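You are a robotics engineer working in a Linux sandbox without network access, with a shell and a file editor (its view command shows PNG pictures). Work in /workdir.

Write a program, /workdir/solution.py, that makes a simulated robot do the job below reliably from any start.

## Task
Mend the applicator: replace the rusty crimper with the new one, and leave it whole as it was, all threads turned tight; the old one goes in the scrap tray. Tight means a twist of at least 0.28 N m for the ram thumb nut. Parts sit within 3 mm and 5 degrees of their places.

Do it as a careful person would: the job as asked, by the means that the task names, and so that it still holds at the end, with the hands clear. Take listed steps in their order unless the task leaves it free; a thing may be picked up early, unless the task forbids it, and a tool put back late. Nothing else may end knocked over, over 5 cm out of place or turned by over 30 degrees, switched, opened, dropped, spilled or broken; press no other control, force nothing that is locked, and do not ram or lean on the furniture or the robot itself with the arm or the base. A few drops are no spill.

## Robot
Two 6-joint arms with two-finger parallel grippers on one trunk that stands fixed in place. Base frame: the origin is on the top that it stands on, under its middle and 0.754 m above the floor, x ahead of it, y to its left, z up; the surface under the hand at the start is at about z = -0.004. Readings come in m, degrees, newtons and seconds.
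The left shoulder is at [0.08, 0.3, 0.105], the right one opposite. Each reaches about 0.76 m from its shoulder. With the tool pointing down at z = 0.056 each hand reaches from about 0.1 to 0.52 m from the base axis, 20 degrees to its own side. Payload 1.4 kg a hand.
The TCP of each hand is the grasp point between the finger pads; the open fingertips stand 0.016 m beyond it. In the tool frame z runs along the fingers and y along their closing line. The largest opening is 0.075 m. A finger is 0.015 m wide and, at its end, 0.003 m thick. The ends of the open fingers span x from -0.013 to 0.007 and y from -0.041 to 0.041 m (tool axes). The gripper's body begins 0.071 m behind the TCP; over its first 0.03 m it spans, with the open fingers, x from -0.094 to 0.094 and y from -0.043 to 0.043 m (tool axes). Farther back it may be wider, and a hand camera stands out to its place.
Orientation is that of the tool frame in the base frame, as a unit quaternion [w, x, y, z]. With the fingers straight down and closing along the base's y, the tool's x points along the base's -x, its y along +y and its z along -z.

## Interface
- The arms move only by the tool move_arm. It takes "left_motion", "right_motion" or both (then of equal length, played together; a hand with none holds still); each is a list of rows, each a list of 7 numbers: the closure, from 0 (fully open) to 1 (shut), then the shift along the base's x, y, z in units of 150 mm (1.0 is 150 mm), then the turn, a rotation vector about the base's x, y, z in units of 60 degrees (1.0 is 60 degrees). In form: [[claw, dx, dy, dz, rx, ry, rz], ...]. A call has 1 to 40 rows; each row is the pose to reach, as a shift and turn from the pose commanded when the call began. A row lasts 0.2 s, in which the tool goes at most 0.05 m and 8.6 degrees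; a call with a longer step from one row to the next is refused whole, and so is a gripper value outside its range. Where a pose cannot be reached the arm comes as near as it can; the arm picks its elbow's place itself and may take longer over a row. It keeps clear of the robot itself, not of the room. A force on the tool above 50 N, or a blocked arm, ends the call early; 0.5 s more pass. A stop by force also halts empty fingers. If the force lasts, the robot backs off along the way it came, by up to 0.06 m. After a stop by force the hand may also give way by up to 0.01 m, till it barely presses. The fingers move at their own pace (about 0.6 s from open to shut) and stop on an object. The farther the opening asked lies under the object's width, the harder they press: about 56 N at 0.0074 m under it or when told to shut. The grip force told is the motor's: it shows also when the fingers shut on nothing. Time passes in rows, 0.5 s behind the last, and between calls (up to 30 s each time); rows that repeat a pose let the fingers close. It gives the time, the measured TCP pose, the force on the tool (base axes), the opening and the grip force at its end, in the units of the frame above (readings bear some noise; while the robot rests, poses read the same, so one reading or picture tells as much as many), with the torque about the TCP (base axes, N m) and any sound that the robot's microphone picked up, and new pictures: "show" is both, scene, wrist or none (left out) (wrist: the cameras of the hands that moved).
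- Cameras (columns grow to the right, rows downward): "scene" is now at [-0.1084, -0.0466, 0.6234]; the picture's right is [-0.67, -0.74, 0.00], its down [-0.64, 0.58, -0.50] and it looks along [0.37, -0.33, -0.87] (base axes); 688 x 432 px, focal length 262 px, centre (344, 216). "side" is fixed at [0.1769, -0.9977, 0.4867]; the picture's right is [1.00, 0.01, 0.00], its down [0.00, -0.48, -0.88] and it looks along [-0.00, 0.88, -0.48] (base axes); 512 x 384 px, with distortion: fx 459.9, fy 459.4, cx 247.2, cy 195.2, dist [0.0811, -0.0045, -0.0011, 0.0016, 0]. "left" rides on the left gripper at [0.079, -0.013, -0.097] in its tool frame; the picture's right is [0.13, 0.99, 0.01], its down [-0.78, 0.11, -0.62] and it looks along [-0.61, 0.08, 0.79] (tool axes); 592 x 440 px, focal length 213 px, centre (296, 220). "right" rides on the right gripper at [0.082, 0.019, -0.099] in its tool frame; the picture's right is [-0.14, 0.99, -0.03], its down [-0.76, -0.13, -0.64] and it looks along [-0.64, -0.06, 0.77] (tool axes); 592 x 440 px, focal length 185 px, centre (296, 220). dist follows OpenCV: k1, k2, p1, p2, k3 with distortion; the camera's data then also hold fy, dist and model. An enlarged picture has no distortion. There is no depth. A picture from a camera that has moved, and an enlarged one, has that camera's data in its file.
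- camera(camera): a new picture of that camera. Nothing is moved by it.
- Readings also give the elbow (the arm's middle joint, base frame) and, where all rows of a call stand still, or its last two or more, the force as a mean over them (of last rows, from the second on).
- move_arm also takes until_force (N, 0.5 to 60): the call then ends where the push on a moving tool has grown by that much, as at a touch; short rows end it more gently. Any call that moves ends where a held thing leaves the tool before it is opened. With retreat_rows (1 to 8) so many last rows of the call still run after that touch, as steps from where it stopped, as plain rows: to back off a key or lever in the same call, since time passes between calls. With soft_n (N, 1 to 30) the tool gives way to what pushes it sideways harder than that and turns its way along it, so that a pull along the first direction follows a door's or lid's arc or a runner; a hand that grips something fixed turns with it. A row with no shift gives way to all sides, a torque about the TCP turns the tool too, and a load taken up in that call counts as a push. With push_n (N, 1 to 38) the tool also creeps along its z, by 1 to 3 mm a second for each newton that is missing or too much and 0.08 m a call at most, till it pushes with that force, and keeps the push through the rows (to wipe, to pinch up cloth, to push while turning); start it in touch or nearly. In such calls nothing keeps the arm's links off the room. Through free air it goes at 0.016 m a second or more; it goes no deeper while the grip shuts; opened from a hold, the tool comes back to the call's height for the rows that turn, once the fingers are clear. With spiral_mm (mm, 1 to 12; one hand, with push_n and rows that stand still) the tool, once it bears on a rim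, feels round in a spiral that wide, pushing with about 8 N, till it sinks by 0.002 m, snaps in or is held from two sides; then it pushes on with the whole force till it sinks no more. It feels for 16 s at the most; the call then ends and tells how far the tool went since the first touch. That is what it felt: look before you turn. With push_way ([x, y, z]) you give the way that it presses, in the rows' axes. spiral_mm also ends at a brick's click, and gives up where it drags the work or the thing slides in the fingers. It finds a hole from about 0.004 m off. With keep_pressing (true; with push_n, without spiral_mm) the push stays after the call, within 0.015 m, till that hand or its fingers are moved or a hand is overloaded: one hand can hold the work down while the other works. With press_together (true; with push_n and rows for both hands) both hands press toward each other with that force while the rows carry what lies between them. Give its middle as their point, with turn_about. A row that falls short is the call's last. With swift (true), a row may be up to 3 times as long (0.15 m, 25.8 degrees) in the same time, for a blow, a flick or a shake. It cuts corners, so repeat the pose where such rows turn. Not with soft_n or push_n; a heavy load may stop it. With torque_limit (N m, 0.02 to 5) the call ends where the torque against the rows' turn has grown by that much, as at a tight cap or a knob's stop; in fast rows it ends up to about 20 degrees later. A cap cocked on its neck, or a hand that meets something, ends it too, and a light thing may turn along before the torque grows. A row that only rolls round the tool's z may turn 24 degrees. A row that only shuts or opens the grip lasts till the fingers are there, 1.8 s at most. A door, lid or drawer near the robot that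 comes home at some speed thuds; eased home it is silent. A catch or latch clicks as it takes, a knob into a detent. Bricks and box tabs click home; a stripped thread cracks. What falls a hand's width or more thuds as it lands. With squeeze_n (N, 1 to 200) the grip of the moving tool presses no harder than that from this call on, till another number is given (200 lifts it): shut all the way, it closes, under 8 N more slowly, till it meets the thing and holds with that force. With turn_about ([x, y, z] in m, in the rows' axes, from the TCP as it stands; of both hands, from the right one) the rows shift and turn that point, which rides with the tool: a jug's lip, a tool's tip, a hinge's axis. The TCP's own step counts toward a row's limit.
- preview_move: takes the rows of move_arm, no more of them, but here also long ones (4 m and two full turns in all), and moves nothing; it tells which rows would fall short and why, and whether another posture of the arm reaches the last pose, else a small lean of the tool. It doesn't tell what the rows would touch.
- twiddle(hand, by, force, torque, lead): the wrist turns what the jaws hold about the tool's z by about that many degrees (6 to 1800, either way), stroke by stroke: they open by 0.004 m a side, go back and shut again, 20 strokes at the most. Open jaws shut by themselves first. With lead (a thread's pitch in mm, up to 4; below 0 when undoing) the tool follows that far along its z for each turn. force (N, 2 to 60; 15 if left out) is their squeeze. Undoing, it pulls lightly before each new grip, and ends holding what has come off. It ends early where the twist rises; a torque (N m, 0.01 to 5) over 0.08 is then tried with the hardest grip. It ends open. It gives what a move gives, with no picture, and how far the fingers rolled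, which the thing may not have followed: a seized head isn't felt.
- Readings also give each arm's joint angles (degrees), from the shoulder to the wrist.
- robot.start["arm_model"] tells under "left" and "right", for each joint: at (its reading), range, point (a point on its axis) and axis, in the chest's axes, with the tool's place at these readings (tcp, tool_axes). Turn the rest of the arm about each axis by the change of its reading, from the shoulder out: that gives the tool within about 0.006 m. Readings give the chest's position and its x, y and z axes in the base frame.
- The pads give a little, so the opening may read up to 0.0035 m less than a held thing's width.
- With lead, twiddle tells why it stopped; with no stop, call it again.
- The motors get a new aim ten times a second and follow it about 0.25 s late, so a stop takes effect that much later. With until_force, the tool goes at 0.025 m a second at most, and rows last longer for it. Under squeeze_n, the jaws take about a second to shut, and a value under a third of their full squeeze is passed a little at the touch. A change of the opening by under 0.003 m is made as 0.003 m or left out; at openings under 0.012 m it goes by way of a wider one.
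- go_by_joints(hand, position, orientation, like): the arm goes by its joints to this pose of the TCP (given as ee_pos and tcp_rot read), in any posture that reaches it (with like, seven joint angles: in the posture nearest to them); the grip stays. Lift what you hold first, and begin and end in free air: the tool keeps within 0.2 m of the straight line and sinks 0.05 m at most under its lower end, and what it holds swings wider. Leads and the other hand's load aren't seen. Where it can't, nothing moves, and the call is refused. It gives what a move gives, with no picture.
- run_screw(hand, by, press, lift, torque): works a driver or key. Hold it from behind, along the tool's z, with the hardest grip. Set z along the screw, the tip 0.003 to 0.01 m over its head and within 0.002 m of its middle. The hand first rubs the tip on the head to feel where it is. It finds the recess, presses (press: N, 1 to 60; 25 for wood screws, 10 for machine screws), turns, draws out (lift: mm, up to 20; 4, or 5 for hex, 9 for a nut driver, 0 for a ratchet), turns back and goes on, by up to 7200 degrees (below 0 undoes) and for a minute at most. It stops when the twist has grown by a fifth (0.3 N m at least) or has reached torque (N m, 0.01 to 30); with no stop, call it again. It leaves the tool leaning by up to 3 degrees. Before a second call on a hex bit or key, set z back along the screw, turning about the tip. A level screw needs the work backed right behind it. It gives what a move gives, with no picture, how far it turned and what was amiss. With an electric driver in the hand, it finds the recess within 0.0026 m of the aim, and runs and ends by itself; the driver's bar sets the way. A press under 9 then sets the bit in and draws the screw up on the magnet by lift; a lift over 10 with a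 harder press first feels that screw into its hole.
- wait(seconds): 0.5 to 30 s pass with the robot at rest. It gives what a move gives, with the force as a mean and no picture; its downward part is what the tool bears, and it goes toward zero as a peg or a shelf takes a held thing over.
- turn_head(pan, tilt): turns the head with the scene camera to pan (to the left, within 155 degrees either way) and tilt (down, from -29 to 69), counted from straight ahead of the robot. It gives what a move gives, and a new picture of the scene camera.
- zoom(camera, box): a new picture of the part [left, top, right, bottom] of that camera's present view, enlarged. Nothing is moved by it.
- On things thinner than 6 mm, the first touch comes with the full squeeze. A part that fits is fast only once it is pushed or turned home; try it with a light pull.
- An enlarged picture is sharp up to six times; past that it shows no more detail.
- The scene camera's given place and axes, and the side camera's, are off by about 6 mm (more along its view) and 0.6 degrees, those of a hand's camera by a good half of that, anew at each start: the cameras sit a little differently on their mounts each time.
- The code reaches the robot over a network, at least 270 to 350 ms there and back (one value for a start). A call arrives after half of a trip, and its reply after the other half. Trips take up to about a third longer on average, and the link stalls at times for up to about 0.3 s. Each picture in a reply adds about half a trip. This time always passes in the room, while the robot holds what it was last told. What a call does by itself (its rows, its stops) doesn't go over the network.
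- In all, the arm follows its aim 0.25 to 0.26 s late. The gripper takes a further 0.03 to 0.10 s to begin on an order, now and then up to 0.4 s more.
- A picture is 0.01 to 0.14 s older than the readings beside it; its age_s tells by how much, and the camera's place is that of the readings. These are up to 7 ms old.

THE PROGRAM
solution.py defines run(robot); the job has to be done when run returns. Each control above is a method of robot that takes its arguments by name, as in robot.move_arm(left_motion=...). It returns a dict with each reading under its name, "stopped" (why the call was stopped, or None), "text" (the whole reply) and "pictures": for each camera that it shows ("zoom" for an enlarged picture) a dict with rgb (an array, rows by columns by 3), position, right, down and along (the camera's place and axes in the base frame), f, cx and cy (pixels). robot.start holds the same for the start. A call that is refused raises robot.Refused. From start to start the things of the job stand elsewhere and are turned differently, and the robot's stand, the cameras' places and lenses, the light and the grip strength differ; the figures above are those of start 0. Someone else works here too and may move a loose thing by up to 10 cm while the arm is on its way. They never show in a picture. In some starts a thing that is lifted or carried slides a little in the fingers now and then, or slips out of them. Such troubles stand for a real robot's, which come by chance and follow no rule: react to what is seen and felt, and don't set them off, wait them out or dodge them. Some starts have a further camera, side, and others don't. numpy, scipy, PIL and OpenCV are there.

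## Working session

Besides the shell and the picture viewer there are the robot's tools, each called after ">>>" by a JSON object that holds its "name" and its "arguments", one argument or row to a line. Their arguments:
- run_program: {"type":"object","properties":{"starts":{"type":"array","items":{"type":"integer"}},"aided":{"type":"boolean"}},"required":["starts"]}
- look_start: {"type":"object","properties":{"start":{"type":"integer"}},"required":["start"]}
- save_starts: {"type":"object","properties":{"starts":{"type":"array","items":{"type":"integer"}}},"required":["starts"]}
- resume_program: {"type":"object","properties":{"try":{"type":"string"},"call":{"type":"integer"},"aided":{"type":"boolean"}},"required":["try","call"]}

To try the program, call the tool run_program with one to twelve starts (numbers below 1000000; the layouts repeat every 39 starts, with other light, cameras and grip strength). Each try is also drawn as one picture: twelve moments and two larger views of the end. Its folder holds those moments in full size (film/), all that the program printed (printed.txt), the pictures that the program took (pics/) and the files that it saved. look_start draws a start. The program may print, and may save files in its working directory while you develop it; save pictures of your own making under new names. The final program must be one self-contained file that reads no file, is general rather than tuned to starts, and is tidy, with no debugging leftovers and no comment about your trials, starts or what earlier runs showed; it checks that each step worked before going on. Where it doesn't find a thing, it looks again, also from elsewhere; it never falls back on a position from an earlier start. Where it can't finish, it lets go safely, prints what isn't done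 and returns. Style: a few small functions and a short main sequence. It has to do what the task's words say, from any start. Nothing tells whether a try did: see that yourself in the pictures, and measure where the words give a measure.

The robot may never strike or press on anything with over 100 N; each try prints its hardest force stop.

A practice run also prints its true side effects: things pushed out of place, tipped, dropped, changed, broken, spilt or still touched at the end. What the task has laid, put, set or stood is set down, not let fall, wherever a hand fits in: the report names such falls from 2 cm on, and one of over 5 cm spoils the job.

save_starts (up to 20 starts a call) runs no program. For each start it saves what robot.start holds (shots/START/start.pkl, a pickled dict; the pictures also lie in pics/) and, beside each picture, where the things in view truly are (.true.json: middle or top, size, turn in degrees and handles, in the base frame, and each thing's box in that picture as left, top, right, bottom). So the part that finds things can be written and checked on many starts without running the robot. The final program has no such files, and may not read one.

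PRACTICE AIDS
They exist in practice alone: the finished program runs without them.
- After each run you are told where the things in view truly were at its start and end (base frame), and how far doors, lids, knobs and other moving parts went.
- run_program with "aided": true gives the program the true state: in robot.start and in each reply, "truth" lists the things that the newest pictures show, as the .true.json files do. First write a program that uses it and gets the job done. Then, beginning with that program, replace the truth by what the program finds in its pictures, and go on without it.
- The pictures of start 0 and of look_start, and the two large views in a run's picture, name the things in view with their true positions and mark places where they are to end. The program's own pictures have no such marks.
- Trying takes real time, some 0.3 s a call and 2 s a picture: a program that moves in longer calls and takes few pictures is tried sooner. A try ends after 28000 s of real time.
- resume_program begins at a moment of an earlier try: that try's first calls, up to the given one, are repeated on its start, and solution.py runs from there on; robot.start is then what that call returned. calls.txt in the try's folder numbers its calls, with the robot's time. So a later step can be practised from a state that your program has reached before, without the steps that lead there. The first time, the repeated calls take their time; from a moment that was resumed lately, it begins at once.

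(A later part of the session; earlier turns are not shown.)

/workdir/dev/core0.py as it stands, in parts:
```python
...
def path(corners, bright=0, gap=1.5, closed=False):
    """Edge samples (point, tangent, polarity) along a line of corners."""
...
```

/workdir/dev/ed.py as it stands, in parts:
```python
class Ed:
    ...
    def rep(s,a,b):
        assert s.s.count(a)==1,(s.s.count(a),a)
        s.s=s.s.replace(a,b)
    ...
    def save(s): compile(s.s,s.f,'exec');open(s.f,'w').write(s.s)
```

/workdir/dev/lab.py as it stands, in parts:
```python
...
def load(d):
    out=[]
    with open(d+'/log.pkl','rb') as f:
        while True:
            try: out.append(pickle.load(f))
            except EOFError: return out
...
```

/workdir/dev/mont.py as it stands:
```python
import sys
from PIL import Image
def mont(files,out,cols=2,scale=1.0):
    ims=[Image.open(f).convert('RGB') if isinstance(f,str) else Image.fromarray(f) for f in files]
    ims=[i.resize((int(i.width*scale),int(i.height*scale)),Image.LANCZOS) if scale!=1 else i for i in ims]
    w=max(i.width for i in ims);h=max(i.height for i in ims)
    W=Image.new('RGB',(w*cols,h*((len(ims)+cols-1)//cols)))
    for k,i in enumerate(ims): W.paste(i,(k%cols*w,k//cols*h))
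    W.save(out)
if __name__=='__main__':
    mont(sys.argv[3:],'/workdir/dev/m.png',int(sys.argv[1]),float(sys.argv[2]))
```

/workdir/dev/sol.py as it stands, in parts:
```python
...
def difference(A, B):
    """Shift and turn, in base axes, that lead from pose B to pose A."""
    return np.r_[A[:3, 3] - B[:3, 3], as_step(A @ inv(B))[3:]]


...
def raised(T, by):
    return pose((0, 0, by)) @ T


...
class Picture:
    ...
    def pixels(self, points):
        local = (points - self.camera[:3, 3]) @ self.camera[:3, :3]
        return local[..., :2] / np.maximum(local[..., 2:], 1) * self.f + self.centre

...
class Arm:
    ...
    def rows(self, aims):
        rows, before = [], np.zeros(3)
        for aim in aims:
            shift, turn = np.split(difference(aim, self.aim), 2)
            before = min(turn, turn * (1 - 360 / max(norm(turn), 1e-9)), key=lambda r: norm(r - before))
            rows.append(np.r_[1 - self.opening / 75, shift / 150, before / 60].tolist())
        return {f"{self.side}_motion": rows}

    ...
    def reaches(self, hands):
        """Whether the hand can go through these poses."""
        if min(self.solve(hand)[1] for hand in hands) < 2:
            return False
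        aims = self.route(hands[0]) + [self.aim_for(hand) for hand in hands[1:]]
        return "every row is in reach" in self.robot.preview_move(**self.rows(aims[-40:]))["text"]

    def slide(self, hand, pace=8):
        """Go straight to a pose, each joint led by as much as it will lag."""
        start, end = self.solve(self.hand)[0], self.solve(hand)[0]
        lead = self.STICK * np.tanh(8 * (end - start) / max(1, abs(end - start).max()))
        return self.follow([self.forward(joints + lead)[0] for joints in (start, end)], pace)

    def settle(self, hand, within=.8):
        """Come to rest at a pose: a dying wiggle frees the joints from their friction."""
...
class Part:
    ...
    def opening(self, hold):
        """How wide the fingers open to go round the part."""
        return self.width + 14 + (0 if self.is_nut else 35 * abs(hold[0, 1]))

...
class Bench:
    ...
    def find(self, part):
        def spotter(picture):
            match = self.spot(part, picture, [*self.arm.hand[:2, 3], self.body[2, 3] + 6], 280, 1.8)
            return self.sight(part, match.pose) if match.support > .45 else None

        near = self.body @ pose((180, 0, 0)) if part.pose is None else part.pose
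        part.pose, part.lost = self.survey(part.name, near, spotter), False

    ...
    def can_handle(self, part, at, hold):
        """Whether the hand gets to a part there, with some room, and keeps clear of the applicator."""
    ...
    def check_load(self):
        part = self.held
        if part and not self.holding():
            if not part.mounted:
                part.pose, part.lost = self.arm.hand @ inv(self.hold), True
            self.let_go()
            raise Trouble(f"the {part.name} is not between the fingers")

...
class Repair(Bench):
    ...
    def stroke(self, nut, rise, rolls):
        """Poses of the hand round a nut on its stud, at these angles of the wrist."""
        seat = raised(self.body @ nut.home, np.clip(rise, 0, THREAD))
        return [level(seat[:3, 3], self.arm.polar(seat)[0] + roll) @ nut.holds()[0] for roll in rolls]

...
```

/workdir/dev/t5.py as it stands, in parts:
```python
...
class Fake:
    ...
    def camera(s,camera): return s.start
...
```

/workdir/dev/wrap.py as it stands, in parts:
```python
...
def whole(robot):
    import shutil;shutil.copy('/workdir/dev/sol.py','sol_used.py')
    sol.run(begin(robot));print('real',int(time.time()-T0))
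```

```bash
cd /workdir && sed -n 800,1100p dev/sol.py; cat dev/whole.py; cat dev/wrap.py; cat dev/ed.py; cat dev/off.py; cat dev/tr.sh
```

```text
            hold[:3, :3] = level((0, 0, 0), 90 - (heading(hold) + 90) % 180)[:3, :3] @ hold[:3, :3]
        self.close_on(part, hold)
        return True

    def fetch(self, part, goal):
        """Get hold of a part so that it can be brought to the goal; if need be, lay it elsewhere first."""
        holds = [hold for hold in part.holds() if goal is None or self.can_handle(part, goal, hold)]
        for _ in range(5):
            if part.lost:
                self.find(part)
            plain = hold = self.choose_hold(part, holds)
            if plain is None and not part.mounted:
                hold = self.choose_hold(part, part.awkward_holds(self.arm.polar(part.pose)[0]))
            if hold is None:
                part.lost = not part.mounted
                raise Trouble(f"the {part.name} is out of reach")
            if self.take(part, hold):
                if hold is plain:
                    return
                self.set_down(self.free_place(part))
        raise Trouble(f"the {part.name} could not be grasped")

    def set_down(self, place):
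        """Lower the held part till it bears, let it go and see that it lies there."""
        arm, part = self.arm, self.held
        hand = place @ self.hold
        self.travel(raised(hand, 14))
        arrived = arm.slide(raised(hand, -2), 4)
        self.check_load()
        if not arrived or difference(arm.hand, hand)[2] > 6:
            raise Trouble(f"something is in the way of the {part.name}")
        self.let_go()
        arm.slide(raised(hand, 30), 12)
        seen = self.sight(part, place)
        part.pose, part.lost = (place, True) if seen is None else (seen, False)
        if part.lost:
            raise Trouble(f"the {part.name} does not lie where it was put")


# ---------------------------------------------------------------- the job

class Repair(Bench):
    """The steps of the repair. Each can be begun anew after a mishap."""
    # Twists in N m as the wrist reads them, with its own friction: a nut that has come down,
    # one that is tight, and one that is tight with a good margin.
    SEATED, TIGHT, FIRM = .24, .42, .55

    def see_body(self):
        """The applicator's pose as the camera sees it from here."""
        picture = self.arm.look(self.fixed(BODY))
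        match = picture.fit(sized(BODY, self.scale), self.body, [1, 1, 1, .3, .3, .3], 3, self.fixed(STACK))
        return level(match.pose[:3, 3], heading(match.pose)) if match.support > .75 else self.body

    def over_studs(self, part, by):
        """How far above its seat a part is when it clears the studs by so much."""
        return STUD_TOP * self.scale + by - part.home[2, 3]

    def rise_of(self, part):
        """How far above its seat the camera sees a part on the studs; None if it is not there."""
        seat = self.see_body() @ part.home
        picture = self.arm.look(part.solids(seat), 25)
        screens = self.fixed(STUDS) + [s for n in self.nuts if n.mounted and n is not part for s in n.solids()]
        match = best_of(picture.fit(part.shape, raised(seat, z), [.5, .5, 4, .5, .5, 1], 2, screens)
                        for z in np.arange(0, self.over_studs(part, 0), 3))
        return match.pose[2, 3] - seat[2, 3] if match.support > .5 else None

    def lift_off(self, part):
        """Draw the held part straight up off the studs."""
        hand, top = self.arm.hand, self.over_studs(part, 10)
        self.arm.slide(raised(hand, top), 5)
        self.check_load()
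        if self.arm.hand[2, 3] < hand[2, 3] + top - 7:
            self.arm.slide(hand)
            self.let_go()
            raise Trouble(f"the {part.name} does not come off")
        part.mounted = False

    def lower_on(self, part, depth):
        """Lead the held part onto the studs, down to so far above its seat."""
        arm, top = self.arm, self.over_studs(part, 0)
        self.travel(raised(self.body @ part.home @ self.hold, top + 10))
        for nudge in ((0, 0), (0, 0), (1.5, 0), (-1.5, 0)):
            if not self.measure_hold() or tilt(self.hold) > 12:
                break
            hand = self.see_body() @ part.home @ pose((*nudge, 0)) @ self.hold
            arm.settle(raised(hand, top + 4), .7)
            arm.slide(raised(hand, top - 7), 2)
            self.check_load()
            if arm.hand[2, 3] < hand[2, 3] + top - 3.5:
                arm.slide(raised(hand, depth - 3), 4)
                self.check_load()
                if arm.hand[2, 3] < hand[2, 3] + depth + 3:
                    part.pose, part.mounted = self.body @ part.home, True
                    return
            else:    # it stands on the studs' tips, which tells how high it sits in the fingers
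                self.hold = raised(self.hold, arm.hand[2, 3] - hand[2, 3] - top)
            arm.slide(raised(self.body @ part.home @ self.hold, top + 8))
            self.check_load()
        self.set_down(self.free_place(part))
        raise Trouble(f"the {part.name} did not go onto the studs")

    def stroke(self, nut, rise, rolls):
        """Poses of the hand round a nut on its stud, at these angles of the wrist."""
        seat = raised(self.body @ nut.home, np.clip(rise, 0, THREAD))
        return [level(seat[:3, 3], self.arm.polar(seat)[0] + roll) @ nut.holds()[0] for roll in rolls]

    def widest_stroke(self, nut):
        """The angles, anticlockwise, through which the wrist has room to turn a nut."""
        for span in range(224, 31, -32):
            for first in range(-112, 113 - span, 16):
                rolls = np.arange(first, first + span + 1, NOTCH)
                if self.arm.reaches([raised(hand, -3) for hand in self.stroke(nut, 0, rolls[::4])]):
                    return rolls
        raise Trouble("there is no room to turn the thumb nut")

    def turn(self, hands, pace=8.5, **options):
        """Turn the hand through these poses; gives the number of the one that it got to."""
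        arm = self.arm
        ways = hands[::-max(1, int(pace / NOTCH))][::-1]
        arm.follow([arm.aim_for(hand) for hand in ways], turn=pace, swift=pace > 8.5, **options)
        return nearest(hands, arm.hand)

    def grip_anew(self, nut, hands):
        """Let go of a nut on its stud, and take it again at the beginning of this stroke."""
        self.let_go()
        self.turn(hands[nearest(hands, self.arm.hand)::-1], 25)
        self.arm.settle(hands[0], 1.2)
        self.close_on(nut, self.hold)

    def unscrew(self, nut):
        """Undo a nut stroke by stroke, till a light pull lifts it."""
        arm, rolls, turns = self.arm, self.widest_stroke(nut), 0
        hands = self.stroke(nut, 0, rolls)
        arm.opening = nut.opening(hands[0])
        self.travel(raised(hands[0], 28))
        arm.settle(raised(hands[0], 20), 2)
        arm.settle(hands[0], 1.2)
        self.close_on(nut, nut.holds()[0])
        while turns < THREAD / PITCH + 4:
            nut.free_turns = turns
            turns += max(self.turn(hands), 4) * NOTCH / 360
            if turns > 2.5 and self.holding():
                before = arm.hand
                self.hold = inv(raised(self.body @ nut.home, THREAD)) @ before
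                arm.slide(raised(before, 11))
                if arm.hand[2, 3] > before[2, 3] + 7 and self.holding():
                    arm.slide(raised(before, 25))
                    nut.mounted = False
                    return self.check_load()
                if self.holding():
                    arm.slide(before)
            hands = self.stroke(nut, turns * PITCH, rolls)
            self.grip_anew(nut, hands)
        self.let_go()
        raise Trouble("the thumb nut does not come off")

    def is_tight(self, twists):
        """Whether these readings show a firm twist, or one that is tight where the pads slip before that."""
        strained = sum(twist > self.SEATED for twist in twists)
        return sum(twist > np.interp(strained, [12, 30], [self.FIRM, self.TIGHT]) for twist in twists) >= 2

    def feel_round(self, hands, twists):
        """Turn step by step and note the twist, till it is tight or the grip shifts; gives how far it got."""
        at, last = 0, len(hands) - 1
        while at < last and not self.is_tight(twists):
            strained = max(twists[-6:], default=0) > self.SEATED
            at = min(last, at + (1 if strained else 4))
            self.turn([hands[at]], 2.5 if strained else 8.5)
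            twists.append(self.arm.read("ft_torque")[2])
            if not self.holding() or apart(self.arm.hand, hands[at]) > 4:
                break
        return at

    def screw_down(self, nut, rolls):
        """Run the held nut down its stud; tells whether it got tight."""
        hands = [self.body @ nut.home @ level((0, 0, THREAD - 3), roll - rolls[len(rolls) // 2]) @ self.hold
                 for roll in rolls[len(rolls) // 2:]]
        turns, twists = 0, []
        while turns < THREAD / PITCH + 4:
            free = turns + len(hands) * NOTCH / 360 < nut.free_turns
            at = self.turn(hands, torque_limit=self.FIRM) if free else 0
            turns += (at + self.feel_round(hands[at:], twists)) * NOTCH / 360
            if self.is_tight(twists):
                return True
            hands = self.stroke(nut, THREAD - turns * PITCH, rolls)
            self.grip_anew(nut, hands)
        return False

    def pick_up(self, part, goal=None):
        """Get a part into the hand and clear of the applicator."""
        if self.held is part:
            return
        if part.mounted and part.is_nut:
            return self.unscrew(part)
        self.fetch(part, goal)
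        if part.mounted:
            self.lift_off(part)

    def lay_aside(self, part):
        place = self.free_place(part)
        self.pick_up(part, place)
        if part.is_nut:
            self.hold = level((0, 0, 0), 180 - heading(self.hold)) @ self.hold
        self.set_down(place)

    def tray_below(self):
        """Whether the tray is still where it was seen."""
        picture = self.arm.look()
        spots = moved(self.tray, lines(oblong(-60, 60, -32, 32), 0, gap=4)[:, :3])
        spots = spots[picture.shows(spots)]
        return len(spots) < 10 or is_red(picture.colours(picture.pixels(spots)[None])).mean() > .75

    def scrap(self, part):
        """Lay a part into the scrap tray, and see that it lies inside."""
        self.pick_up(part)
        self.find_tray()
        middle = pose((17 * self.scale, 0, 0))
        places = [self.tray @ level((0, 0, 0), yaw + half) @ inv(middle) for yaw in (0, 20, -20) for half in (0, 180)]
        place = next((p for p in places if self.can_handle(part, p, self.hold)), None)
        if place is None:
            raise Trouble("the scrap tray is out of reach")
        self.travel(raised(place @ self.hold, 50))
        if not self.tray_below():
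            raise Trouble("the scrap tray is not where it was")
        self.set_down(place)
        self.find_tray()
        if np.any(abs(inv(self.tray) @ part.pose @ middle)[:2, 3] > 28):
            raise Trouble(f"the {part.name} does not lie in the tray")

    def mount(self, part):
        """Put a part back on the studs, a nut turned tight, and see that it sits on its seat."""
        seat = self.body @ part.home
        self.pick_up(part, None if part.is_nut else seat)
        if part.is_nut:
            rolls = self.widest_stroke(part)[::-1]
            midway = inv(seat) @ self.stroke(part, 0, rolls)[len(rolls) // 2]
            self.hold = level((0, 0, 0), heading(midway) - heading(self.hold)) @ self.hold
        self.lower_on(part, THREAD * part.is_nut)
        tight = not part.is_nut or self.screw_down(part, rolls)
        self.let_go()
        self.arm.slide(raised(self.arm.hand, 28), 12)
        rise = self.rise_of(part)
        if not tight or rise is None or rise > 2:
            raise Trouble(f"the {part.name} is not home")

    def withdraw(self):
        """Put down what is still held, and take the hand out of the way."""
        if self.held and not self.held.mounted:
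            with suppress(Trouble):
                persist(lambda: self.held and self.set_down(self.free_place(self.held)))
        if self.held:
            self.let_go()
        self.travel(self.arm.lookout(self.arm.polar(self.body)[0] + 45, 200, 160))


def persist(action, *things):
    """Do a step, and begin it anew if it goes wrong."""
    for left in range(4, -1, -1):
        try:
            return action(*things)
        except Trouble as trouble:
            if not left:
                raise
            print(f"Trying again: {trouble}.")


def run(robot):
    job = None
    try:
        arm, picture, match = find_applicator(robot)
        job = Repair(arm, *calibrate(arm, picture, match))
        job.find(job.new)
        job.find_tray()
        for part in job.nuts + job.plates:
            persist(job.lay_aside, part)
        persist(job.scrap, job.rusty)
        for part in [job.new] + job.plates[::-1] + job.nuts:
            persist(job.mount, part)
        print("The applicator is mended.")
    except (Trouble, robot.Refused) as trouble:
        print(f"The repair is not finished: {trouble}.")
    if job:
        job.withdraw()
import sys; sys.path.insert(0,'/workdir/dev')
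import wrap
def run(robot): wrap.whole(robot)
import sys,pickle,time,functools; sys.path.insert(0,'/workdir/dev')
import numpy as np, cv2, sol
from sol import *
from lab import Rec,things
np.set_printoptions(precision=1,suppress=True,linewidth=220)
TAG=[''];LOG=open('trace.txt','w',buffering=1);R=[None];DEPTH=[0];T0=time.time()
def log(*a): print(f'{R[0].n-1:4d}'+'  '*DEPTH[0],*a,file=LOG)
_look=Arm.look
def look(self,*a,**k):
    p=_look(self,*a,**k); p.n=self.robot.n-1
    with open('looks.pkl','ab') as f: pickle.dump(dict(n=p.n,camera=p.camera,screens=p.screens,hand=p.camera@inv(self.mount),tag=TAG[0]),f)
    return p
Arm.look=look
def keep(arm,name,**more):
    d=dict(arm.__dict__);d.pop('robot');d['lens']=dict(d['lens']);d['reply']={k:v for k,v in d['reply'].items() if k!='pictures'};pickle.dump((d,more),open(name+'.pkl','wb'))
def back(robot,f):
    R[0]=robot
    d,more=pickle.load(open(f,'rb'));arm=Arm.__new__(Arm);arm.__dict__.update(d);arm.robot=robot;return arm,more
def keepjob(job):
    if R[0].n<2: return
    d=dict(job.__dict__);d.pop('arm');keep(job.arm,f'job{R[0].n-1}',**d)
def backjob(robot,f):
    arm,d=back(robot,f);job=Repair.__new__(Repair);job.__dict__.update(d);job.arm=arm;return job
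def brief(r): return ' | '.join(l for l in r['text'].split('\n') if not l.startswith(('left_','right_','chest','head','clock','left joints','right joints','stops so far')))
def state(arm,ref=None): return f"{'' if ref is None else difference(arm.hand,ref)} F{arm.read('force')} Tz{arm.read('ft_torque')[2]} gap{arm.gap:.1f}"
def say(arm,tag,ref=None): print(tag,arm.robot.n-1,'t',arm.reply['clock'],state(arm,ref),brief(arm.reply))
def rel(s,T): return None if T is None else as_step(inv(s.body)@T)
def holdtxt(h): return f'{h[:3,3]} yaw {heading(h):.1f} tilt {tilt(h):.1f}'
def trace(cls,name,after=None,enter=False):
    if not hasattr(cls,name): return
    f=getattr(cls,name)
    @functools.wraps(f)
    def g(s,*a,**k):
        nm=name+' '+' '.join(x.name for x in a if isinstance(x,Part));old=TAG[0]
        if cls is not Arm and cls is not Picture: TAG[0]=nm
        if enter:
            if DEPTH[0]==0 and isinstance(s,Bench): keepjob(s)
            log('>',nm,'t',s.arm.reply['clock'],'real',int(time.time()-T0));DEPTH[0]+=1
        try: r=f(s,*a,**k)
        except Trouble as e: log('!!',nm,e);raise
        finally: DEPTH[0]-=enter;TAG[0]=old
        t=after and after(s,r,*a)
        if t: log(nm,t)
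        return r
    setattr(cls,name,g)
FITS=[]
trace(Picture,'fit',lambda s,r,*a:FITS.append(r.support))
def top(n): return '%.2f'%max(FITS[-n:])
trace(Arm,'follow',lambda s,r,*a:brief(s.reply)[:200].strip())
trace(Arm,'slide',lambda s,r,h,*a:state(s,h) if TAG[0].startswith(('lower_on','set_down','unscrew','lift_off','pull')) else None)
trace(Arm,'settle',lambda s,r,h,*a:state(s,h) if not TAG[0].startswith('grip_anew') else None)
trace(Bench,'spot',lambda s,r,p,pic,ar,rad,*a:f'r{rad} {r.support:.2f} {rel(s,r.pose)}')
trace(Bench,'find_tray',lambda s,r:str(rel(s,s.tray)),True)
trace(Bench,'free_place',lambda s,r,*a:str(rel(s,r)))
trace(Bench,'close_on',lambda s,r,*a:f'gap {s.arm.gap-a[0].width:.1f} {holdtxt(s.hold)}' if not TAG[0].startswith('grip_anew') else None)
trace(Bench,'measure_hold',lambda s,r,*a:f'{top(3)} {holdtxt(s.hold)}')
trace(Repair,'see_body',lambda s,r:f'{top(1)} {rel(s,r)}')
trace(Repair,'rise_of',lambda s,r,*a:f'{r and round(r,1)} '+' '.join('%.2f'%x for x in FITS[-int(np.ceil(s.over_studs(a[0],0)/3)):][:4]))
trace(Repair,'turn',lambda s,r,h,*a:f'{r}/{len(h)-1} {state(s.arm,h[-1])}' if not TAG[0].startswith(('grip_anew','feel')) and r<len(h)-2 else None)
trace(Repair,'feel_round',lambda s,r,h,tw:r and f'{r}/{len(h)-1} {state(s.arm,h[r])} '+' '.join('%d'%(100*t) for t in tw[-16:]))
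trace(Repair,'widest_stroke',lambda s,r,*a:f'{r[0]}..{r[-1]} free {a[0].free_turns:.2f}')
trace(Repair,'tray_below',lambda s,r:str(r))
trace(Bench,'choose_hold',lambda s,r,*a:'None' if r is None else holdtxt(r))
trace(Repair,'grip_anew')
for n in('find','fetch','set_down'): trace(Bench,n,None,True)
for n in('lift_off','lower_on','unscrew','screw_down','lay_aside','scrap','mount','withdraw'): trace(Repair,n,None,True)
def begin(robot):
    R[0]=Rec(robot);return R[0]
_cal=sol.calibrate
def cal(arm,*a):
    body,k=_cal(arm,*a);log(arm.side,'body',body[:3,3],round(heading(body),1),'k %.3f'%k,'off',arm.offsets,'stand',as_step(arm.stand)[3:5],'sag',arm.sag[1:3]*2500);return body,k
sol.calibrate=cal
def whole(robot):
    import shutil;shutil.copy('/workdir/dev/sol.py','sol_used.py')
    sol.run(begin(robot));print('real',int(time.time()-T0))
class Ed:
    def __init__(s,f='/workdir/dev/sol.py'): s.f=f; s.s=open(f).read()
    def rep(s,a,b):
        assert s.s.count(a)==1,(s.s.count(a),a)
        s.s=s.s.replace(a,b)
    def span(s,a,b,new):
        i=s.s.index(a);j=s.s.index(b,i+1) if b else len(s.s);s.s=s.s[:i]+new+s.s[j:]
    def save(s): compile(s.s,s.f,'exec');open(s.f,'w').write(s.s)
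"""offline helpers: load the looks of a run as sol.Picture objects"""
import sys,pickle,glob,json; sys.path.insert(0,'/workdir/dev')
import numpy as np, cv2, sol
from sol import *
from lab import load,rdpic,save
from mont import mont
np.set_printoptions(precision=2,suppress=True,linewidth=200)
def looks(d):
    d=sorted(glob.glob(f'/workdir/runs/{d}*'),key=len)[0]
    L=load(d); fs=[f for f in sorted(glob.glob(d+'/pics/*.png'),key=lambda f:int(f.split('/')[-1].split('_')[0])) if not f.split('/')[-1].startswith('000_')]
    by={};i=0
    for n,name,kw,r in L[1:]:
        for c in r['pictures']: by[n]=(fs[i],r['pictures'][c]); i+=1
    out=[]
    with open(d+'/looks.pkl','rb') as f:
        while True:
            try: q=pickle.load(f)
            except EOFError: break
            data=dict(by[q['n']][1]);data['rgb']=cv2.imread(by[q['n']][0])[:,:,::-1].copy()
            p=Picture(data,q['camera'],q['screens']);p.rgb=data['rgb'];p.tag=q['tag'];p.n=q['n'];p.hand=q['hand'];p.file=by[q['n']][0];out.append(p)
    return out
def draw(p,pts,k=1,im=None,col=(0,255,0)):
    if im is None: im=cv2.resize(p.rgb,None,fx=k,fy=k,interpolation=cv2.INTER_CUBIC)
    for q in (p.pixels(np.asarray(pts,float))+.5)*k-.5:
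        if abs(q).max()<1e4: cv2.circle(im,tuple(np.round(q).astype(int).tolist()),0 if k<2 else 1,col,-1)
    return im
def crop(p,im,pts,k,m=15,size=None):
    uv=(p.pixels(np.asarray(pts,float))+.5)*k
    a=np.clip(uv.min(0)-m*k,0,None).astype(int);b=(uv.max(0)+m*k).astype(int)
    c=im[a[1]:b[1],a[0]:b[0]]
    if size: s=size/max(c.shape[:2]); c=cv2.resize(c,None,fx=s,fy=s,interpolation=cv2.INTER_AREA)
    return c
def show(ims,cols=3,s=1): mont(ims,'/workdir/dev/m.png',cols,s)
#!/bin/bash
# tr.sh RUN [before] : show context of troubles
awk -v B=${2:-8} '{a[NR]=$0} /!!/ && !(p) {for(i=NR-B;i<=NR;i++) if(i>last) print substr(a[i],1,170); last=NR; print "--"} {p=/!!/}' /workdir/runs/$1/trace.txt
```

```bash
cd /workdir && ls runs | tail -12 && grep -n "fetch\|free_place\|choose_hold\|set_down" runs/021_start23/trace.txt | sed -n 1,70p | cut -c1-150
```

```text
019_start81
019_start82
019_start86
020_start17
021_start17
021_start23
021_start27
021_start29
021_start34
021_start37
021_start38
021_start9
8:  39   free_place thumb nut [-0. 92.  0.  0.  0. -0.]
26: 106   > set_down  t 273.2 real 190
31: 115   free_place thumb nut [56. 92.  0.  0.  0. -0.]
45: 164   > set_down  t 447.1 real 312
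50: 174   free_place clamp plate [-74.  92.   0.   0.   0.  -0.]
51: 174   > fetch clamp plate t 470.7 real 330
52: 178     choose_hold clamp plate [ 0.   0.  16.2] yaw 0.0 tilt 0.0
57: 184   > set_down  t 487.3 real 338
62: 193   free_place outer punch [108. 138.   0.   0.   0.  -0.]
63: 193   > fetch outer punch t 501.9 real 346
64: 197     choose_hold outer punch [ 0.   0.  16.2] yaw 0.0 tilt 0.0
69: 205   > set_down  t 526.0 real 356
74: 214   free_place blue spacer [234. 166.   0.   0.   0.  -0.]
75: 214   > fetch blue spacer t 539.9 real 365
76: 218     choose_hold blue spacer [ 0.   0.  16.2] yaw 0.0 tilt 0.0
81: 224   > set_down  t 557.2 real 373
86: 229   > fetch rusty crimper t 566.9 real 380
87: 230     choose_hold rusty crimper [ 0.   0.  16.2] yaw 180.0 tilt 0.0
95: 242   > set_down  t 602.8 real 399
102: 250   > fetch new crimper t 616.5 real 408
103: 252     choose_hold new crimper None
104: 253     choose_hold new crimper [ 0.   0.  16.2] yaw 180.0 tilt 0.0
108: 266     free_place new crimper [204.  -4.   0.   0.   0.  -0.]
109: 266     > set_down  t 646.3 real 425
113: 271     choose_hold new crimper None
114: 272     choose_hold new crimper [ 0.   0.  16.2] yaw 180.0 tilt 0.0
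118: 286     free_place new crimper [206.   0.   0.   0.   0.  -0.]
119: 286     > set_down  t 686.2 real 449
123: 291     choose_hold new crimper None
124: 292     choose_hold new crimper [ 0.   0.  16.2] yaw 180.0 tilt 0.0
128: 306     free_place new crimper [204.  -6.   0.   0.   0.  -0.]
129: 306     > set_down  t 726.2 real 475
133: 311     choose_hold new crimper None
134: 312     choose_hold new crimper [ 0.   0.  16.2] yaw 180.0 tilt 0.0
138: 326     free_place new crimper [204.  -2.   0.   0.   0.  -0.]
139: 326     > set_down  t 766.0 real 500
143: 331     choose_hold new crimper None
144: 332     choose_hold new crimper [ 0.   0.  16.2] yaw 180.0 tilt 0.0
148: 346     free_place new crimper [204.  -4.   0.   0.   0.  -0.]
149: 346     > set_down  t 806.1 real 525
153: 351     !! fetch new crimper the new crimper could not be grasped
156: 351   > fetch new crimper t 817.5 real 531
157: 354     choose_hold new crimper [ 0.   0.  16.2] yaw 180.0 tilt 0.0
170: 373   > fetch blue spacer t 858.7 real 554
171: 376     choose_hold blue spacer [ 0.   0.  16.2] yaw 180.0 tilt 0.0
184: 396   > fetch outer punch t 905.9 real 582
185: 399     choose_hold outer punch [ 0.   0.  16.2] yaw 180.0 tilt 0.0
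198: 421   > fetch clamp plate t 958.6 real 611
199: 424     choose_hold clamp plate [ 0.   0.  16.2] yaw 180.0 tilt 0.0
212: 446   > fetch thumb nut t 1010.0 real 642
213: 447     choose_hold thumb nut [-3.   0.  20.7] yaw 180.0 tilt 0.0
230: 546   > fetch thumb nut t 1254.6 real 831
231: 547     choose_hold thumb nut [-3.   0.  20.7] yaw 180.0 tilt 0.0
```

```bash
cd /workdir && cat dev/lab.py | head -60; python - <<'E'
import sys; sys.path.insert(0,'dev')
from lab import load
L=load('runs/021_start23')
for n,name,kw,r in L:
    if 249<=n<=254 or 352<=n<=354: print(n,name,r['text'][:500].replace('\n',' | ') if name=='preview_move' else '')
E
```

```text
import numpy as np, pickle
from scipy.spatial.transform import Rotation as Rot
class Rec:
    """records all calls"""
    def __init__(s,robot,keep=True):
        s.__dict__['r']=robot; s.__dict__['f']=open('log.pkl','wb'); s.__dict__['n']=0
        s.dump('start',{},robot.start)
    def dump(s,name,kw,r):
        q=dict(r); q['pictures']={c:{a:b for a,b in p.items() if a!='rgb'} for c,p in r.get('pictures',{}).items()}
        pickle.dump((s.n,name,kw,q),s.f); s.f.flush(); s.__dict__['n']+=1
    def __getattr__(s,name):
        a=getattr(s.r,name)
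        if name in('start','Refused'): return a
        def call(**kw):
            r=a(**kw); s.dump(name,kw,r); return r
        return call
def load(d):
    out=[]
    with open(d+'/log.pkl','rb') as f:
        while True:
            try: out.append(pickle.load(f))
            except EOFError: return out
def quat(q): return Rot.from_quat([q[1],q[2],q[3],q[0]]).as_matrix()
def down(psi):
    c,s=np.cos(np.radians(psi)),np.sin(np.radians(psi))
    return np.array([[c,s,0],[s,-c,0],[0,0,-1.]])
def proj(p,X):
    d=np.array(X)-p['position']; z=d@p['along']
    return np.array([p['cx']+p['f']*(d@p['right'])/z,p['cy']+p['f']*(d@p['down'])/z])
def things(r):
    t=r['truth']; t=t['things'] if isinstance(t,dict) else t
    return t
class Arm:
    def __init__(s,robot,h): s.robot=robot; s.h=h; s.r=robot.start; s.claw=0
    @property
    def p(s): return np.array(s.r[s.h+'_ee_pos'])
    @property
    def R(s): return quat(s.r[s.h+'_tcp_rot'])
    def rel(s,d,w=(0,0,0),claw=None,step=.025,n=None,**kw):
        if claw is not None: s.claw=claw
        d=np.array(d,float);w=np.array(w,float)
        n=n or int(max(1,np.ceil(np.linalg.norm(d)/step),np.ceil(np.linalg.norm(w)/7)))
        rows=[[s.claw,*(d*(i+1)/n/.15),*(w*(i+1)/n/60)] for i in range(n)]
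        s.r=s.robot.move_arm(**{s.h+'_motion':[[float(x) for x in r] for r in rows]},**kw); return s.r
    def to(s,p,R,it=1,**kw):
        for i in range(it):
            s.rel(np.array(p)-s.p,Rot.from_matrix(R@s.R.T).as_rotvec(degrees=True),**kw)
        return s.r
    def say(s,tag=''):
        h=s.h;r=s.r
        print(tag,r['clock'],r[h+'_ee_pos'],r[h+'_joint angles'],'F',r[h+'_force'],'T',r[h+'_ft_torque'],'gap',r[h+'_finger_gap'],r[h+'_grip_force'],r['stopped'] or '')
    def zoom(s,uv,k):
        w,h=592,440
        u=np.clip(uv[0],w/k/2,w-w/k/2);v=np.clip(uv[1],h/k/2,h-h/k/2)
        return s.robot.zoom(camera=s.h,box=[int(u-w/k/2),int(v-h/k/2),int(u+w/k/2),int(v+h/k/2)])['pictures']['zoom']
    def pic(s): return s.robot.camera(camera=s.h)['pictures'][s.h]
import json,glob,cv2
def rdpic(f):
    p=json.load(open(f[:-4]+'.json'))
    for k in('position','right','down','along'): p[k]=np.array(p[k])
249 move_arm 
250 zoom 
251 preview_move right hand would fall short: row 19, 20 (row 19: the arm would meet the robot's body; short by 0.022 m and 0.0 degrees; no clear posture reaches the last pose from here; it does with the tool turned by [-1.0, 15.0, -1.0] degrees about the base axes)
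252 preview_move every row is in reach
253 preview_move every row is in reach
254 move_arm 
352 preview_move every row is in reach
353 preview_move every row is in reach
354 preview_move every row is in reach
```

```bash
cd /workdir/dev && cp sol.py sol_v3.py && python - <<'E'
from ed import Ed
e=Ed()
e.rep('''    def rows(self, aims):
''','''    def rows(self, aims, opening):
''')
e.rep("np.r_[1 - self.opening / 75, shift","np.r_[1 - opening / 75, shift")
e.rep("move_arm(**self.rows(batch), **options)","move_arm(**self.rows(batch, self.opening), **options)")
e.rep('''    def reaches(self, hands):
        """Whether the hand can go through these poses."""''','''    def reaches(self, hands, opening):
        """Whether the hand, so far open, can go through these poses."""''')
e.rep("self.rows(aims[-40:]))","self.rows(aims[-40:], opening))")
e.rep("inward @ hand])","inward @ hand], part.opening(hold))")
e.rep('''                if self.arm.reaches([raised(hand, -3) for hand in self.stroke(nut, 0, rolls[::4])]):
''','''                hands = [raised(hand, -3) for hand in self.stroke(nut, 0, rolls[::4])]
                if self.arm.reaches(hands, nut.opening(hands[0])):
''')
# zoom cap
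e.rep('''            uv = np.clip(whole.pixels(np.vstack(solids)), 0, whole.size)
            half = whole.size / 2 * np.clip(((np.ptp(uv, axis=0) + 2 * margin) / whole.size).max(), .25, .95)
''','''            uv = np.clip(whole.pixels(np.vstack(solids)), 0, whole.size)
            least = max(.25, whole.f / 3.2 / norm(np.vstack(solids).mean(0) - whole.camera[:3, 3]))
            half = whole.size / 2 * np.clip(((np.ptp(uv, axis=0) + 2 * margin) / whole.size).max(), least, .95)
''')
# take
e.rep('''        arm.slide(raised(seen @ hold, 2))
        arm.settle(seen @ hold)
''','''        arm.slide(raised(seen @ hold, 4))
        arm.settle(raised(seen @ hold, 0 if part.mounted else 5))
        if not part.mounted:
            arm.slide(seen @ hold, 2)
''')
e.rep('''        arrived = arm.slide(raised(hand, -2), 4)
        self.check_load()
        if not arrived or difference(arm.hand, hand)[2] > 6:''','''        arrived = arm.slide(raised(hand, -1), 4)
        self.check_load()
        if not arrived or difference(arm.hand, hand)[2] > 12:''')
e.rep('''        holds = [hold for hold in part.holds() if goal is None or self.can_handle(part, goal, hold)]
        for _ in range(5):
            if part.lost:
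                self.find(part)
''','''        for _ in range(5):
            if part.lost:
                self.find(part)
            holds = [hold for hold in part.holds() if goal is None or self.can_handle(part, goal, hold)]
''')
e.save()
E
cd /workdir && cp dev/sol.py solution.py
```

```text
(no output)
```

>>> {"name": "run_program", "arguments": {
  "starts": [100,101,102,103,104,105]
}}

```text
start 100: the program ran to its end; ended at 1341 s after 588 calls; force stops 0; side effects: none; picture: runs/022_start100/film.png
truly, at the start (base frame, m): crimper middle [0.368, -0.47, 0.014], turned -78.0 degrees; blue spacer middle [0.279, -0.322, 0.041], turned -84.0 degrees; outer punch middle [0.281, -0.336, 0.049], turned -84.0 degrees; clamp plate middle [0.279, -0.322, 0.057], turned -84.0 degrees; ram thumb nut middle [0.277, -0.296, 0.069], turned -94.0 degrees; ram thumb nut middle [0.282, -0.347, 0.068], turned -84.0 degrees; rusty crimper middle [0.281, -0.339, 0.033], turned -84.0 degrees; scrap tray top [0.173, -0.097, 0.002], turned -94.0 degrees; leaflet middle [0.547, -0.294, 0.137], turned -84.0 degrees; crimper rest middle [0.367, -0.475, 0.004], turned -95.0 degrees; shims bin middle [0.591, 0.343, 0.063], turned -85.0 degrees; pawls bin middle [0.615, 0.183, 0.063], turned -85.0 degrees; scrap tray middle [0.173, -0.097, 0.012], turned -94.0 degrees; guides bin middle [0.632, 0.022, 0.063], turned -85.0 degrees; washers bin middle [0.568, 0.652, 0.063], turned -83.0 degrees; spacers bin middle [0.693, -0.587, 0.063], turned -85.0 degrees
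truly, at the end (base frame, m): crimper middle [0.281, -0.338, 0.033], turned -85.0 degrees; blue spacer middle [0.279, -0.322, 0.041], turned -84.0 degrees; outer punch middle [0.281, -0.335, 0.049], turned -84.0 degrees; clamp plate middle [0.279, -0.321, 0.057], turned -84.0 degrees; ram thumb nut middle [0.277, -0.296, 0.068], turned 3.0 degrees; ram thumb nut middle [0.282, -0.347, 0.068], turned -117.0 degrees; rusty crimper middle [0.172, -0.101, 0.006], turned 85.0 degrees; scrap tray top [0.173, -0.097, 0.002], turned -94.0 degrees; scrap tray middle [0.173, -0.097, 0.012], turned -94.0 degrees; shims bin middle [0.591, 0.343, 0.063], turned -85.0 degrees; pawls bin middle [0.615, 0.183, 0.063], turned -85.0 degrees; leaflet middle [0.547, -0.294, 0.137], turned -84.0 degrees; crimper rest middle [0.367, -0.475, 0.004], turned -94.0 degrees; guides bin middle [0.632, 0.022, 0.063], turned -85.0 degrees; washers bin middle [0.568, 0.652, 0.063], turned -83.0 degrees
Trying again: the clamp plate is not between the fingers.
The applicator is mended.

start 101: the program ran to its end; ended at 1481 s after 647 calls; force stops 0; side effects: none; picture: runs/022_start101/film.png
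truly, at the start (base frame, m): crimper middle [0.24, -0.37, 0.016], turned -60.0 degrees; blue spacer middle [0.176, -0.213, 0.041], turned -87.0 degrees; outer punch middle [0.177, -0.227, 0.049], turned -87.0 degrees; clamp plate middle [0.176, -0.213, 0.057], turned -87.0 degrees; ram thumb nut middle [0.175, -0.188, 0.07], turned 3.0 degrees; ram thumb nut middle [0.177, -0.238, 0.069], turned -87.0 degrees; rusty crimper middle [0.177, -0.23, 0.033], turned -87.0 degrees; scrap tray top [0.128, 0.093, 0.004], turned -108.0 degrees; crimper rest middle [0.238, -0.367, 0.006], turned -60.0 degrees; pawls bin middle [0.54, 0.272, 0.06], turned -88.0 degrees; leaflet middle [0.45, -0.196, 0.125], turned -81.0 degrees; shims bin middle [0.532, 0.433, 0.06], turned -87.0 degrees; guides bin middle [0.547, 0.11, 0.06], turned -88.0 degrees; scrap tray middle [0.128, 0.093, 0.014], turned -108.0 degrees; spacers bin middle [0.574, -0.502, 0.06], turned -88.0 degrees
truly, at the end (base frame, m): crimper middle [0.176, -0.229, 0.033], turned -87.0 degrees; blue spacer middle [0.176, -0.213, 0.041], turned -87.0 degrees; outer punch middle [0.177, -0.226, 0.049], turned -88.0 degrees; clamp plate middle [0.176, -0.213, 0.057], turned -87.0 degrees; ram thumb nut middle [0.175, -0.188, 0.069], turned -78.0 degrees; ram thumb nut middle [0.177, -0.238, 0.069], turned -78.0 degrees; rusty crimper middle [0.125, 0.088, 0.008], turned 73.0 degrees; scrap tray top [0.128, 0.093, 0.004], turned -108.0 degrees; scrap tray middle [0.128, 0.093, 0.014], turned -108.0 degrees; pawls bin middle [0.54, 0.272, 0.06], turned -88.0 degrees; crimper rest middle [0.238, -0.367, 0.006], turned -60.0 degrees; shims bin middle [0.532, 0.433, 0.06], turned -87.0 degrees; leaflet middle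 [0.45, -0.196, 0.125], turned -81.0 degrees; guides bin middle [0.547, 0.11, 0.06], turned -88.0 degrees
Trying again: the outer punch is out of reach.
Trying again: the outer punch is out of reach.
Trying again: the outer punch is out of reach.
The applicator is mended.

start 102: the program ran to its end; ended at 1262 s after 589 calls; force stops 0; side effects: none; picture: runs/022_start102/film.png
truly, at the start (base frame, m): crimper middle [0.392, -0.406, 0.014], turned -96.0 degrees; blue spacer middle [0.292, -0.349, 0.042], turned -84.0 degrees; outer punch middle [0.294, -0.364, 0.05], turned -84.0 degrees; clamp plate middle [0.292, -0.349, 0.059], turned -84.0 degrees; ram thumb nut middle [0.289, -0.322, 0.072], turned -135.0 degrees; ram thumb nut middle [0.295, -0.375, 0.071], turned -84.0 degrees; rusty crimper middle [0.294, -0.367, 0.033], turned -84.0 degrees; scrap tray top [0.332, -0.092, 0.001], turned -93.0 degrees; crimper rest middle [0.393, -0.402, 0.003], turned -96.0 degrees; leaflet middle [0.559, -0.318, 0.131], turned -84.0 degrees; shims bin middle [0.605, 0.321, 0.056], turned -84.0 degrees; scrap tray middle [0.332, -0.092, 0.011], turned -93.0 degrees; pawls bin middle [0.623, 0.16, 0.056], turned -84.0 degrees; washers bin middle [0.571, 0.629, 0.056], turned -83.0 degrees; guides bin middle [0.641, -0.001, 0.056], turned -84.0 degrees
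truly, at the end (base frame, m): crimper middle [0.294, -0.366, 0.033], turned -84.0 degrees; blue spacer middle [0.292, -0.349, 0.042], turned -84.0 degrees; outer punch middle [0.294, -0.363, 0.05], turned -84.0 degrees; clamp plate middle [0.293, -0.348, 0.059], turned -83.0 degrees; ram thumb nut middle [0.289, -0.322, 0.071], turned -94.0 degrees; ram thumb nut middle [0.295, -0.375, 0.071], turned 179.0 degrees; rusty crimper middle [0.325, -0.099, 0.005], turned 86.0 degrees; scrap tray top [0.332, -0.092, 0.001], turned -93.0 degrees; scrap tray middle [0.332, -0.092, 0.011], turned -93.0 degrees; shims bin middle [0.605, 0.321, 0.056], turned -84.0 degrees; pawls bin middle [0.623, 0.16, 0.056], turned -84.0 degrees; crimper rest middle [0.393, -0.402, 0.003], turned -96.0 degrees; leaflet middle [0.559, -0.318, 0.131], turned -84.0 degrees; washers bin middle [0.571, 0.629, 0.056], turned -83.0 degrees; guides bin middle [0.641, -0.001, 0.056], turned -84.0 degrees
Trying again: the outer punch is not between the fingers.
The applicator is mended.

start 103: the program ran to its end; ended at 1562 s after 650 calls; force stops 0; side effects: none; picture: runs/022_start103/film.png
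truly, at the start (base frame, m): crimper middle [0.348, -0.409, 0.008], turned -87.0 degrees; blue spacer middle [0.278, -0.194, 0.035], turned -88.0 degrees; outer punch middle [0.279, -0.209, 0.043], turned -88.0 degrees; clamp plate middle [0.278, -0.194, 0.052], turned -88.0 degrees; ram thumb nut middle [0.278, -0.168, 0.064], turned -88.0 degrees; ram thumb nut middle [0.279, -0.221, 0.064], turned -88.0 degrees; rusty crimper middle [0.279, -0.212, 0.027], turned -88.0 degrees; scrap tray top [0.187, 0.087, -0.005], turned -75.0 degrees; leaflet middle [0.518, -0.186, 0.126], turned -90.0 degrees; crimper rest middle [0.348, -0.405, -0.003], turned -87.0 degrees; pawls bin middle [0.65, 0.285, 0.049], turned -89.0 degrees; shims bin middle [0.645, 0.447, 0.049], turned -88.0 degrees; scrap tray middle [0.187, 0.087, 0.005], turned -75.0 degrees; guides bin middle [0.655, 0.123, 0.049], turned -89.0 degrees; spacers bin middle [0.672, -0.489, 0.049], turned -89.0 degrees
truly, at the end (base frame, m): crimper middle [0.278, -0.212, 0.027], turned -88.0 degrees; blue spacer middle [0.278, -0.194, 0.035], turned -89.0 degrees; outer punch middle [0.278, -0.209, 0.043], turned -88.0 degrees; clamp plate middle [0.278, -0.194, 0.052], turned -89.0 degrees; ram thumb nut middle [0.278, -0.168, 0.064], turned -13.0 degrees; ram thumb nut middle [0.279, -0.221, 0.064], turned -14.0 degrees; rusty crimper middle [0.178, 0.083, -0.001], turned 105.0 degrees; scrap tray top [0.187, 0.087, -0.005], turned -75.0 degrees; scrap tray middle [0.187, 0.087, 0.005], turned -75.0 degrees; pawls bin middle [0.65, 0.285, 0.049], turned -89.0 degrees; shims bin middle [0.645, 0.447, 0.049], turned -88.0 degrees; guides bin middle [0.655, 0.123, 0.049], turned -89.0 degrees; leaflet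 middle [0.518, -0.186, 0.126], turned -90.0 degrees; crimper rest middle [0.348, -0.405, -0.003], turned -87.0 degrees
The applicator is mended.

start 104: the program ran to its end; ended at 1298 s after 575 calls; force stops 0; side effects: none; picture: runs/022_start104/film.png
truly, at the start (base frame, m): crimper middle [0.231, 0.131, 0.01], turned -134.0 degrees; blue spacer middle [0.218, 0.347, 0.036], turned -95.0 degrees; outer punch middle [0.217, 0.333, 0.044], turned -95.0 degrees; clamp plate middle [0.218, 0.347, 0.052], turned -95.0 degrees; ram thumb nut middle [0.22, 0.373, 0.065], turned -83.0 degrees; ram thumb nut middle [0.216, 0.322, 0.064], turned -95.0 degrees; rusty crimper middle [0.217, 0.33, 0.028], turned -95.0 degrees; scrap tray top [0.307, 0.58, -0.002], turned -65.0 degrees; leaflet middle [0.486, 0.326, 0.127], turned -95.0 degrees; anvils bin middle [0.553, -0.311, 0.058], turned -94.0 degrees; crimper rest middle [0.234, 0.134, 0.0], turned -134.0 degrees; dowels bin middle [0.565, -0.149, 0.058], turned -94.0 degrees; scrap tray middle [0.307, 0.58, 0.008], turned -65.0 degrees; spacers bin middle [0.578, 0.012, 0.058], turned -95.0 degrees
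truly, at the end (base frame, m): crimper middle [0.217, 0.33, 0.028], turned -95.0 degrees; blue spacer middle [0.218, 0.348, 0.036], turned -95.0 degrees; outer punch middle [0.217, 0.334, 0.044], turned -94.0 degrees; clamp plate middle [0.218, 0.347, 0.052], turned -94.0 degrees; ram thumb nut middle [0.22, 0.373, 0.064], turned -128.0 degrees; ram thumb nut middle [0.216, 0.322, 0.064], turned -46.0 degrees; rusty crimper middle [0.304, 0.579, 0.002], turned 115.0 degrees; scrap tray top [0.307, 0.58, -0.002], turned -65.0 degrees; anvils bin middle [0.553, -0.311, 0.058], turned -94.0 degrees; scrap tray middle [0.307, 0.58, 0.009], turned -65.0 degrees; dowels bin middle [0.565, -0.149, 0.058], turned -94.0 degrees; leaflet middle [0.486, 0.326, 0.127], turned -95.0 degrees; spacers bin middle [0.578, 0.012, 0.058], turned -95.0 degrees; crimper rest middle [0.234, 0.134, 0.0], turned -134.0 degrees
The applicator is mended.

start 105: the program ran to its end; ended at 48 s after 30 calls; force stops 0; side effects: none; picture: runs/022_start105/film.png
truly, at the start (base frame, m): crimper middle [0.109, 0.14, 0.013], turned -104.0 degrees; blue spacer middle [0.249, 0.317, 0.036], turned -96.0 degrees; outer punch middle [0.248, 0.304, 0.044], turned -96.0 degrees; clamp plate middle [0.249, 0.317, 0.051], turned -96.0 degrees; ram thumb nut middle [0.252, 0.341, 0.063], turned -131.0 degrees; ram thumb nut middle [0.247, 0.294, 0.062], turned -96.0 degrees; rusty crimper middle [0.248, 0.301, 0.028], turned -96.0 degrees; scrap tray top [0.163, 0.457, 0.0], turned -129.0 degrees; leaflet middle [0.516, 0.288, 0.127], turned -96.0 degrees; anvils bin middle [0.564, -0.351, 0.058], turned -95.0 degrees; dowels bin middle [0.581, -0.19, 0.058], turned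 -96.0 degrees; scrap tray middle [0.163, 0.457, 0.011], turned -129.0 degrees; crimper rest middle [0.115, 0.135, 0.002], turned -75.0 degrees; spacers bin middle [0.599, -0.029, 0.058], turned -97.0 degrees; guides bin middle [0.665, 0.579, 0.058], turned -97.0 degrees
truly, at the end (base frame, m): crimper middle [0.109, 0.14, 0.013], turned -104.0 degrees; blue spacer middle [0.249, 0.317, 0.036], turned -96.0 degrees; outer punch middle [0.248, 0.304, 0.044], turned -96.0 degrees; clamp plate middle [0.249, 0.317, 0.051], turned -96.0 degrees; ram thumb nut middle [0.252, 0.341, 0.063], turned -131.0 degrees; ram thumb nut middle [0.247, 0.294, 0.062], turned -96.0 degrees; rusty crimper middle [0.248, 0.301, 0.028], turned -96.0 degrees; scrap tray top [0.163, 0.457, 0.0], turned -129.0 degrees; scrap tray middle [0.163, 0.457, 0.011], turned -129.0 degrees; crimper rest middle [0.115, 0.135, 0.002], turned -75.0 degrees; leaflet middle [0.516, 0.288, 0.127], turned -96.0 degrees; anvils bin middle [0.564, -0.351, 0.058], turned -95.0 degrees; dowels bin middle [0.581, -0.19, 0.058], turned -96.0 degrees
The repair is not finished: the applicator could not be measured.
```

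```bash
cd /workdir && ls runs/022_start105/pics/*.png | head -40; cat runs/022_start105/calls.txt | cut -c1-140 | head -40; python dev/mont.py 4 0.6 $(ls runs/022_start105/pics/*.png | grep -v "/000_")
```

```text
runs/022_start105/pics/000_left.png
runs/022_start105/pics/000_right.png
runs/022_start105/pics/000_scene.png
runs/022_start105/pics/000_side.png
runs/022_start105/pics/001_left.png
runs/022_start105/pics/002_right.png
runs/022_start105/pics/004_left.png
runs/022_start105/pics/007_right.png
runs/022_start105/pics/009_left.png
runs/022_start105/pics/013_zoom.png
runs/022_start105/pics/015_zoom.png
runs/022_start105/pics/016_zoom.png
runs/022_start105/pics/019_zoom.png
runs/022_start105/pics/021_zoom.png
runs/022_start105/pics/024_zoom.png
runs/022_start105/pics/026_zoom.png
runs/022_start105/pics/029_zoom.png
runs/022_start105/pics/031_zoom.png
runs/022_start105/pics/034_zoom.png
runs/022_start105/pics/036_zoom.png
1 0.2 s camera
2 0.7 s camera
3 4.2 s move_arm
4 4.6 s camera
5 8.3 s move_arm
6 8.7 s camera
7 11.2 s move_arm
8 11.5 s camera
9 13.9 s move_arm
10 15.6 s move_arm
11 15.9 s zoom
12 17.8 s move_arm
13 18.1 s zoom
14 18.7 s zoom
15 22.4 s move_arm
16 22.8 s zoom
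17 26.5 s move_arm
18 26.8 s zoom
19 29.3 s move_arm
20 29.7 s zoom
21 33.2 s move_arm
22 33.6 s zoom
23 36.0 s move_arm
24 36.4 s zoom
25 40.5 s move_arm
26 40.8 s zoom
27 44.6 s move_arm
28 45.0 s zoom
29 47.6 s move_arm
30 48.0 s zoom
```

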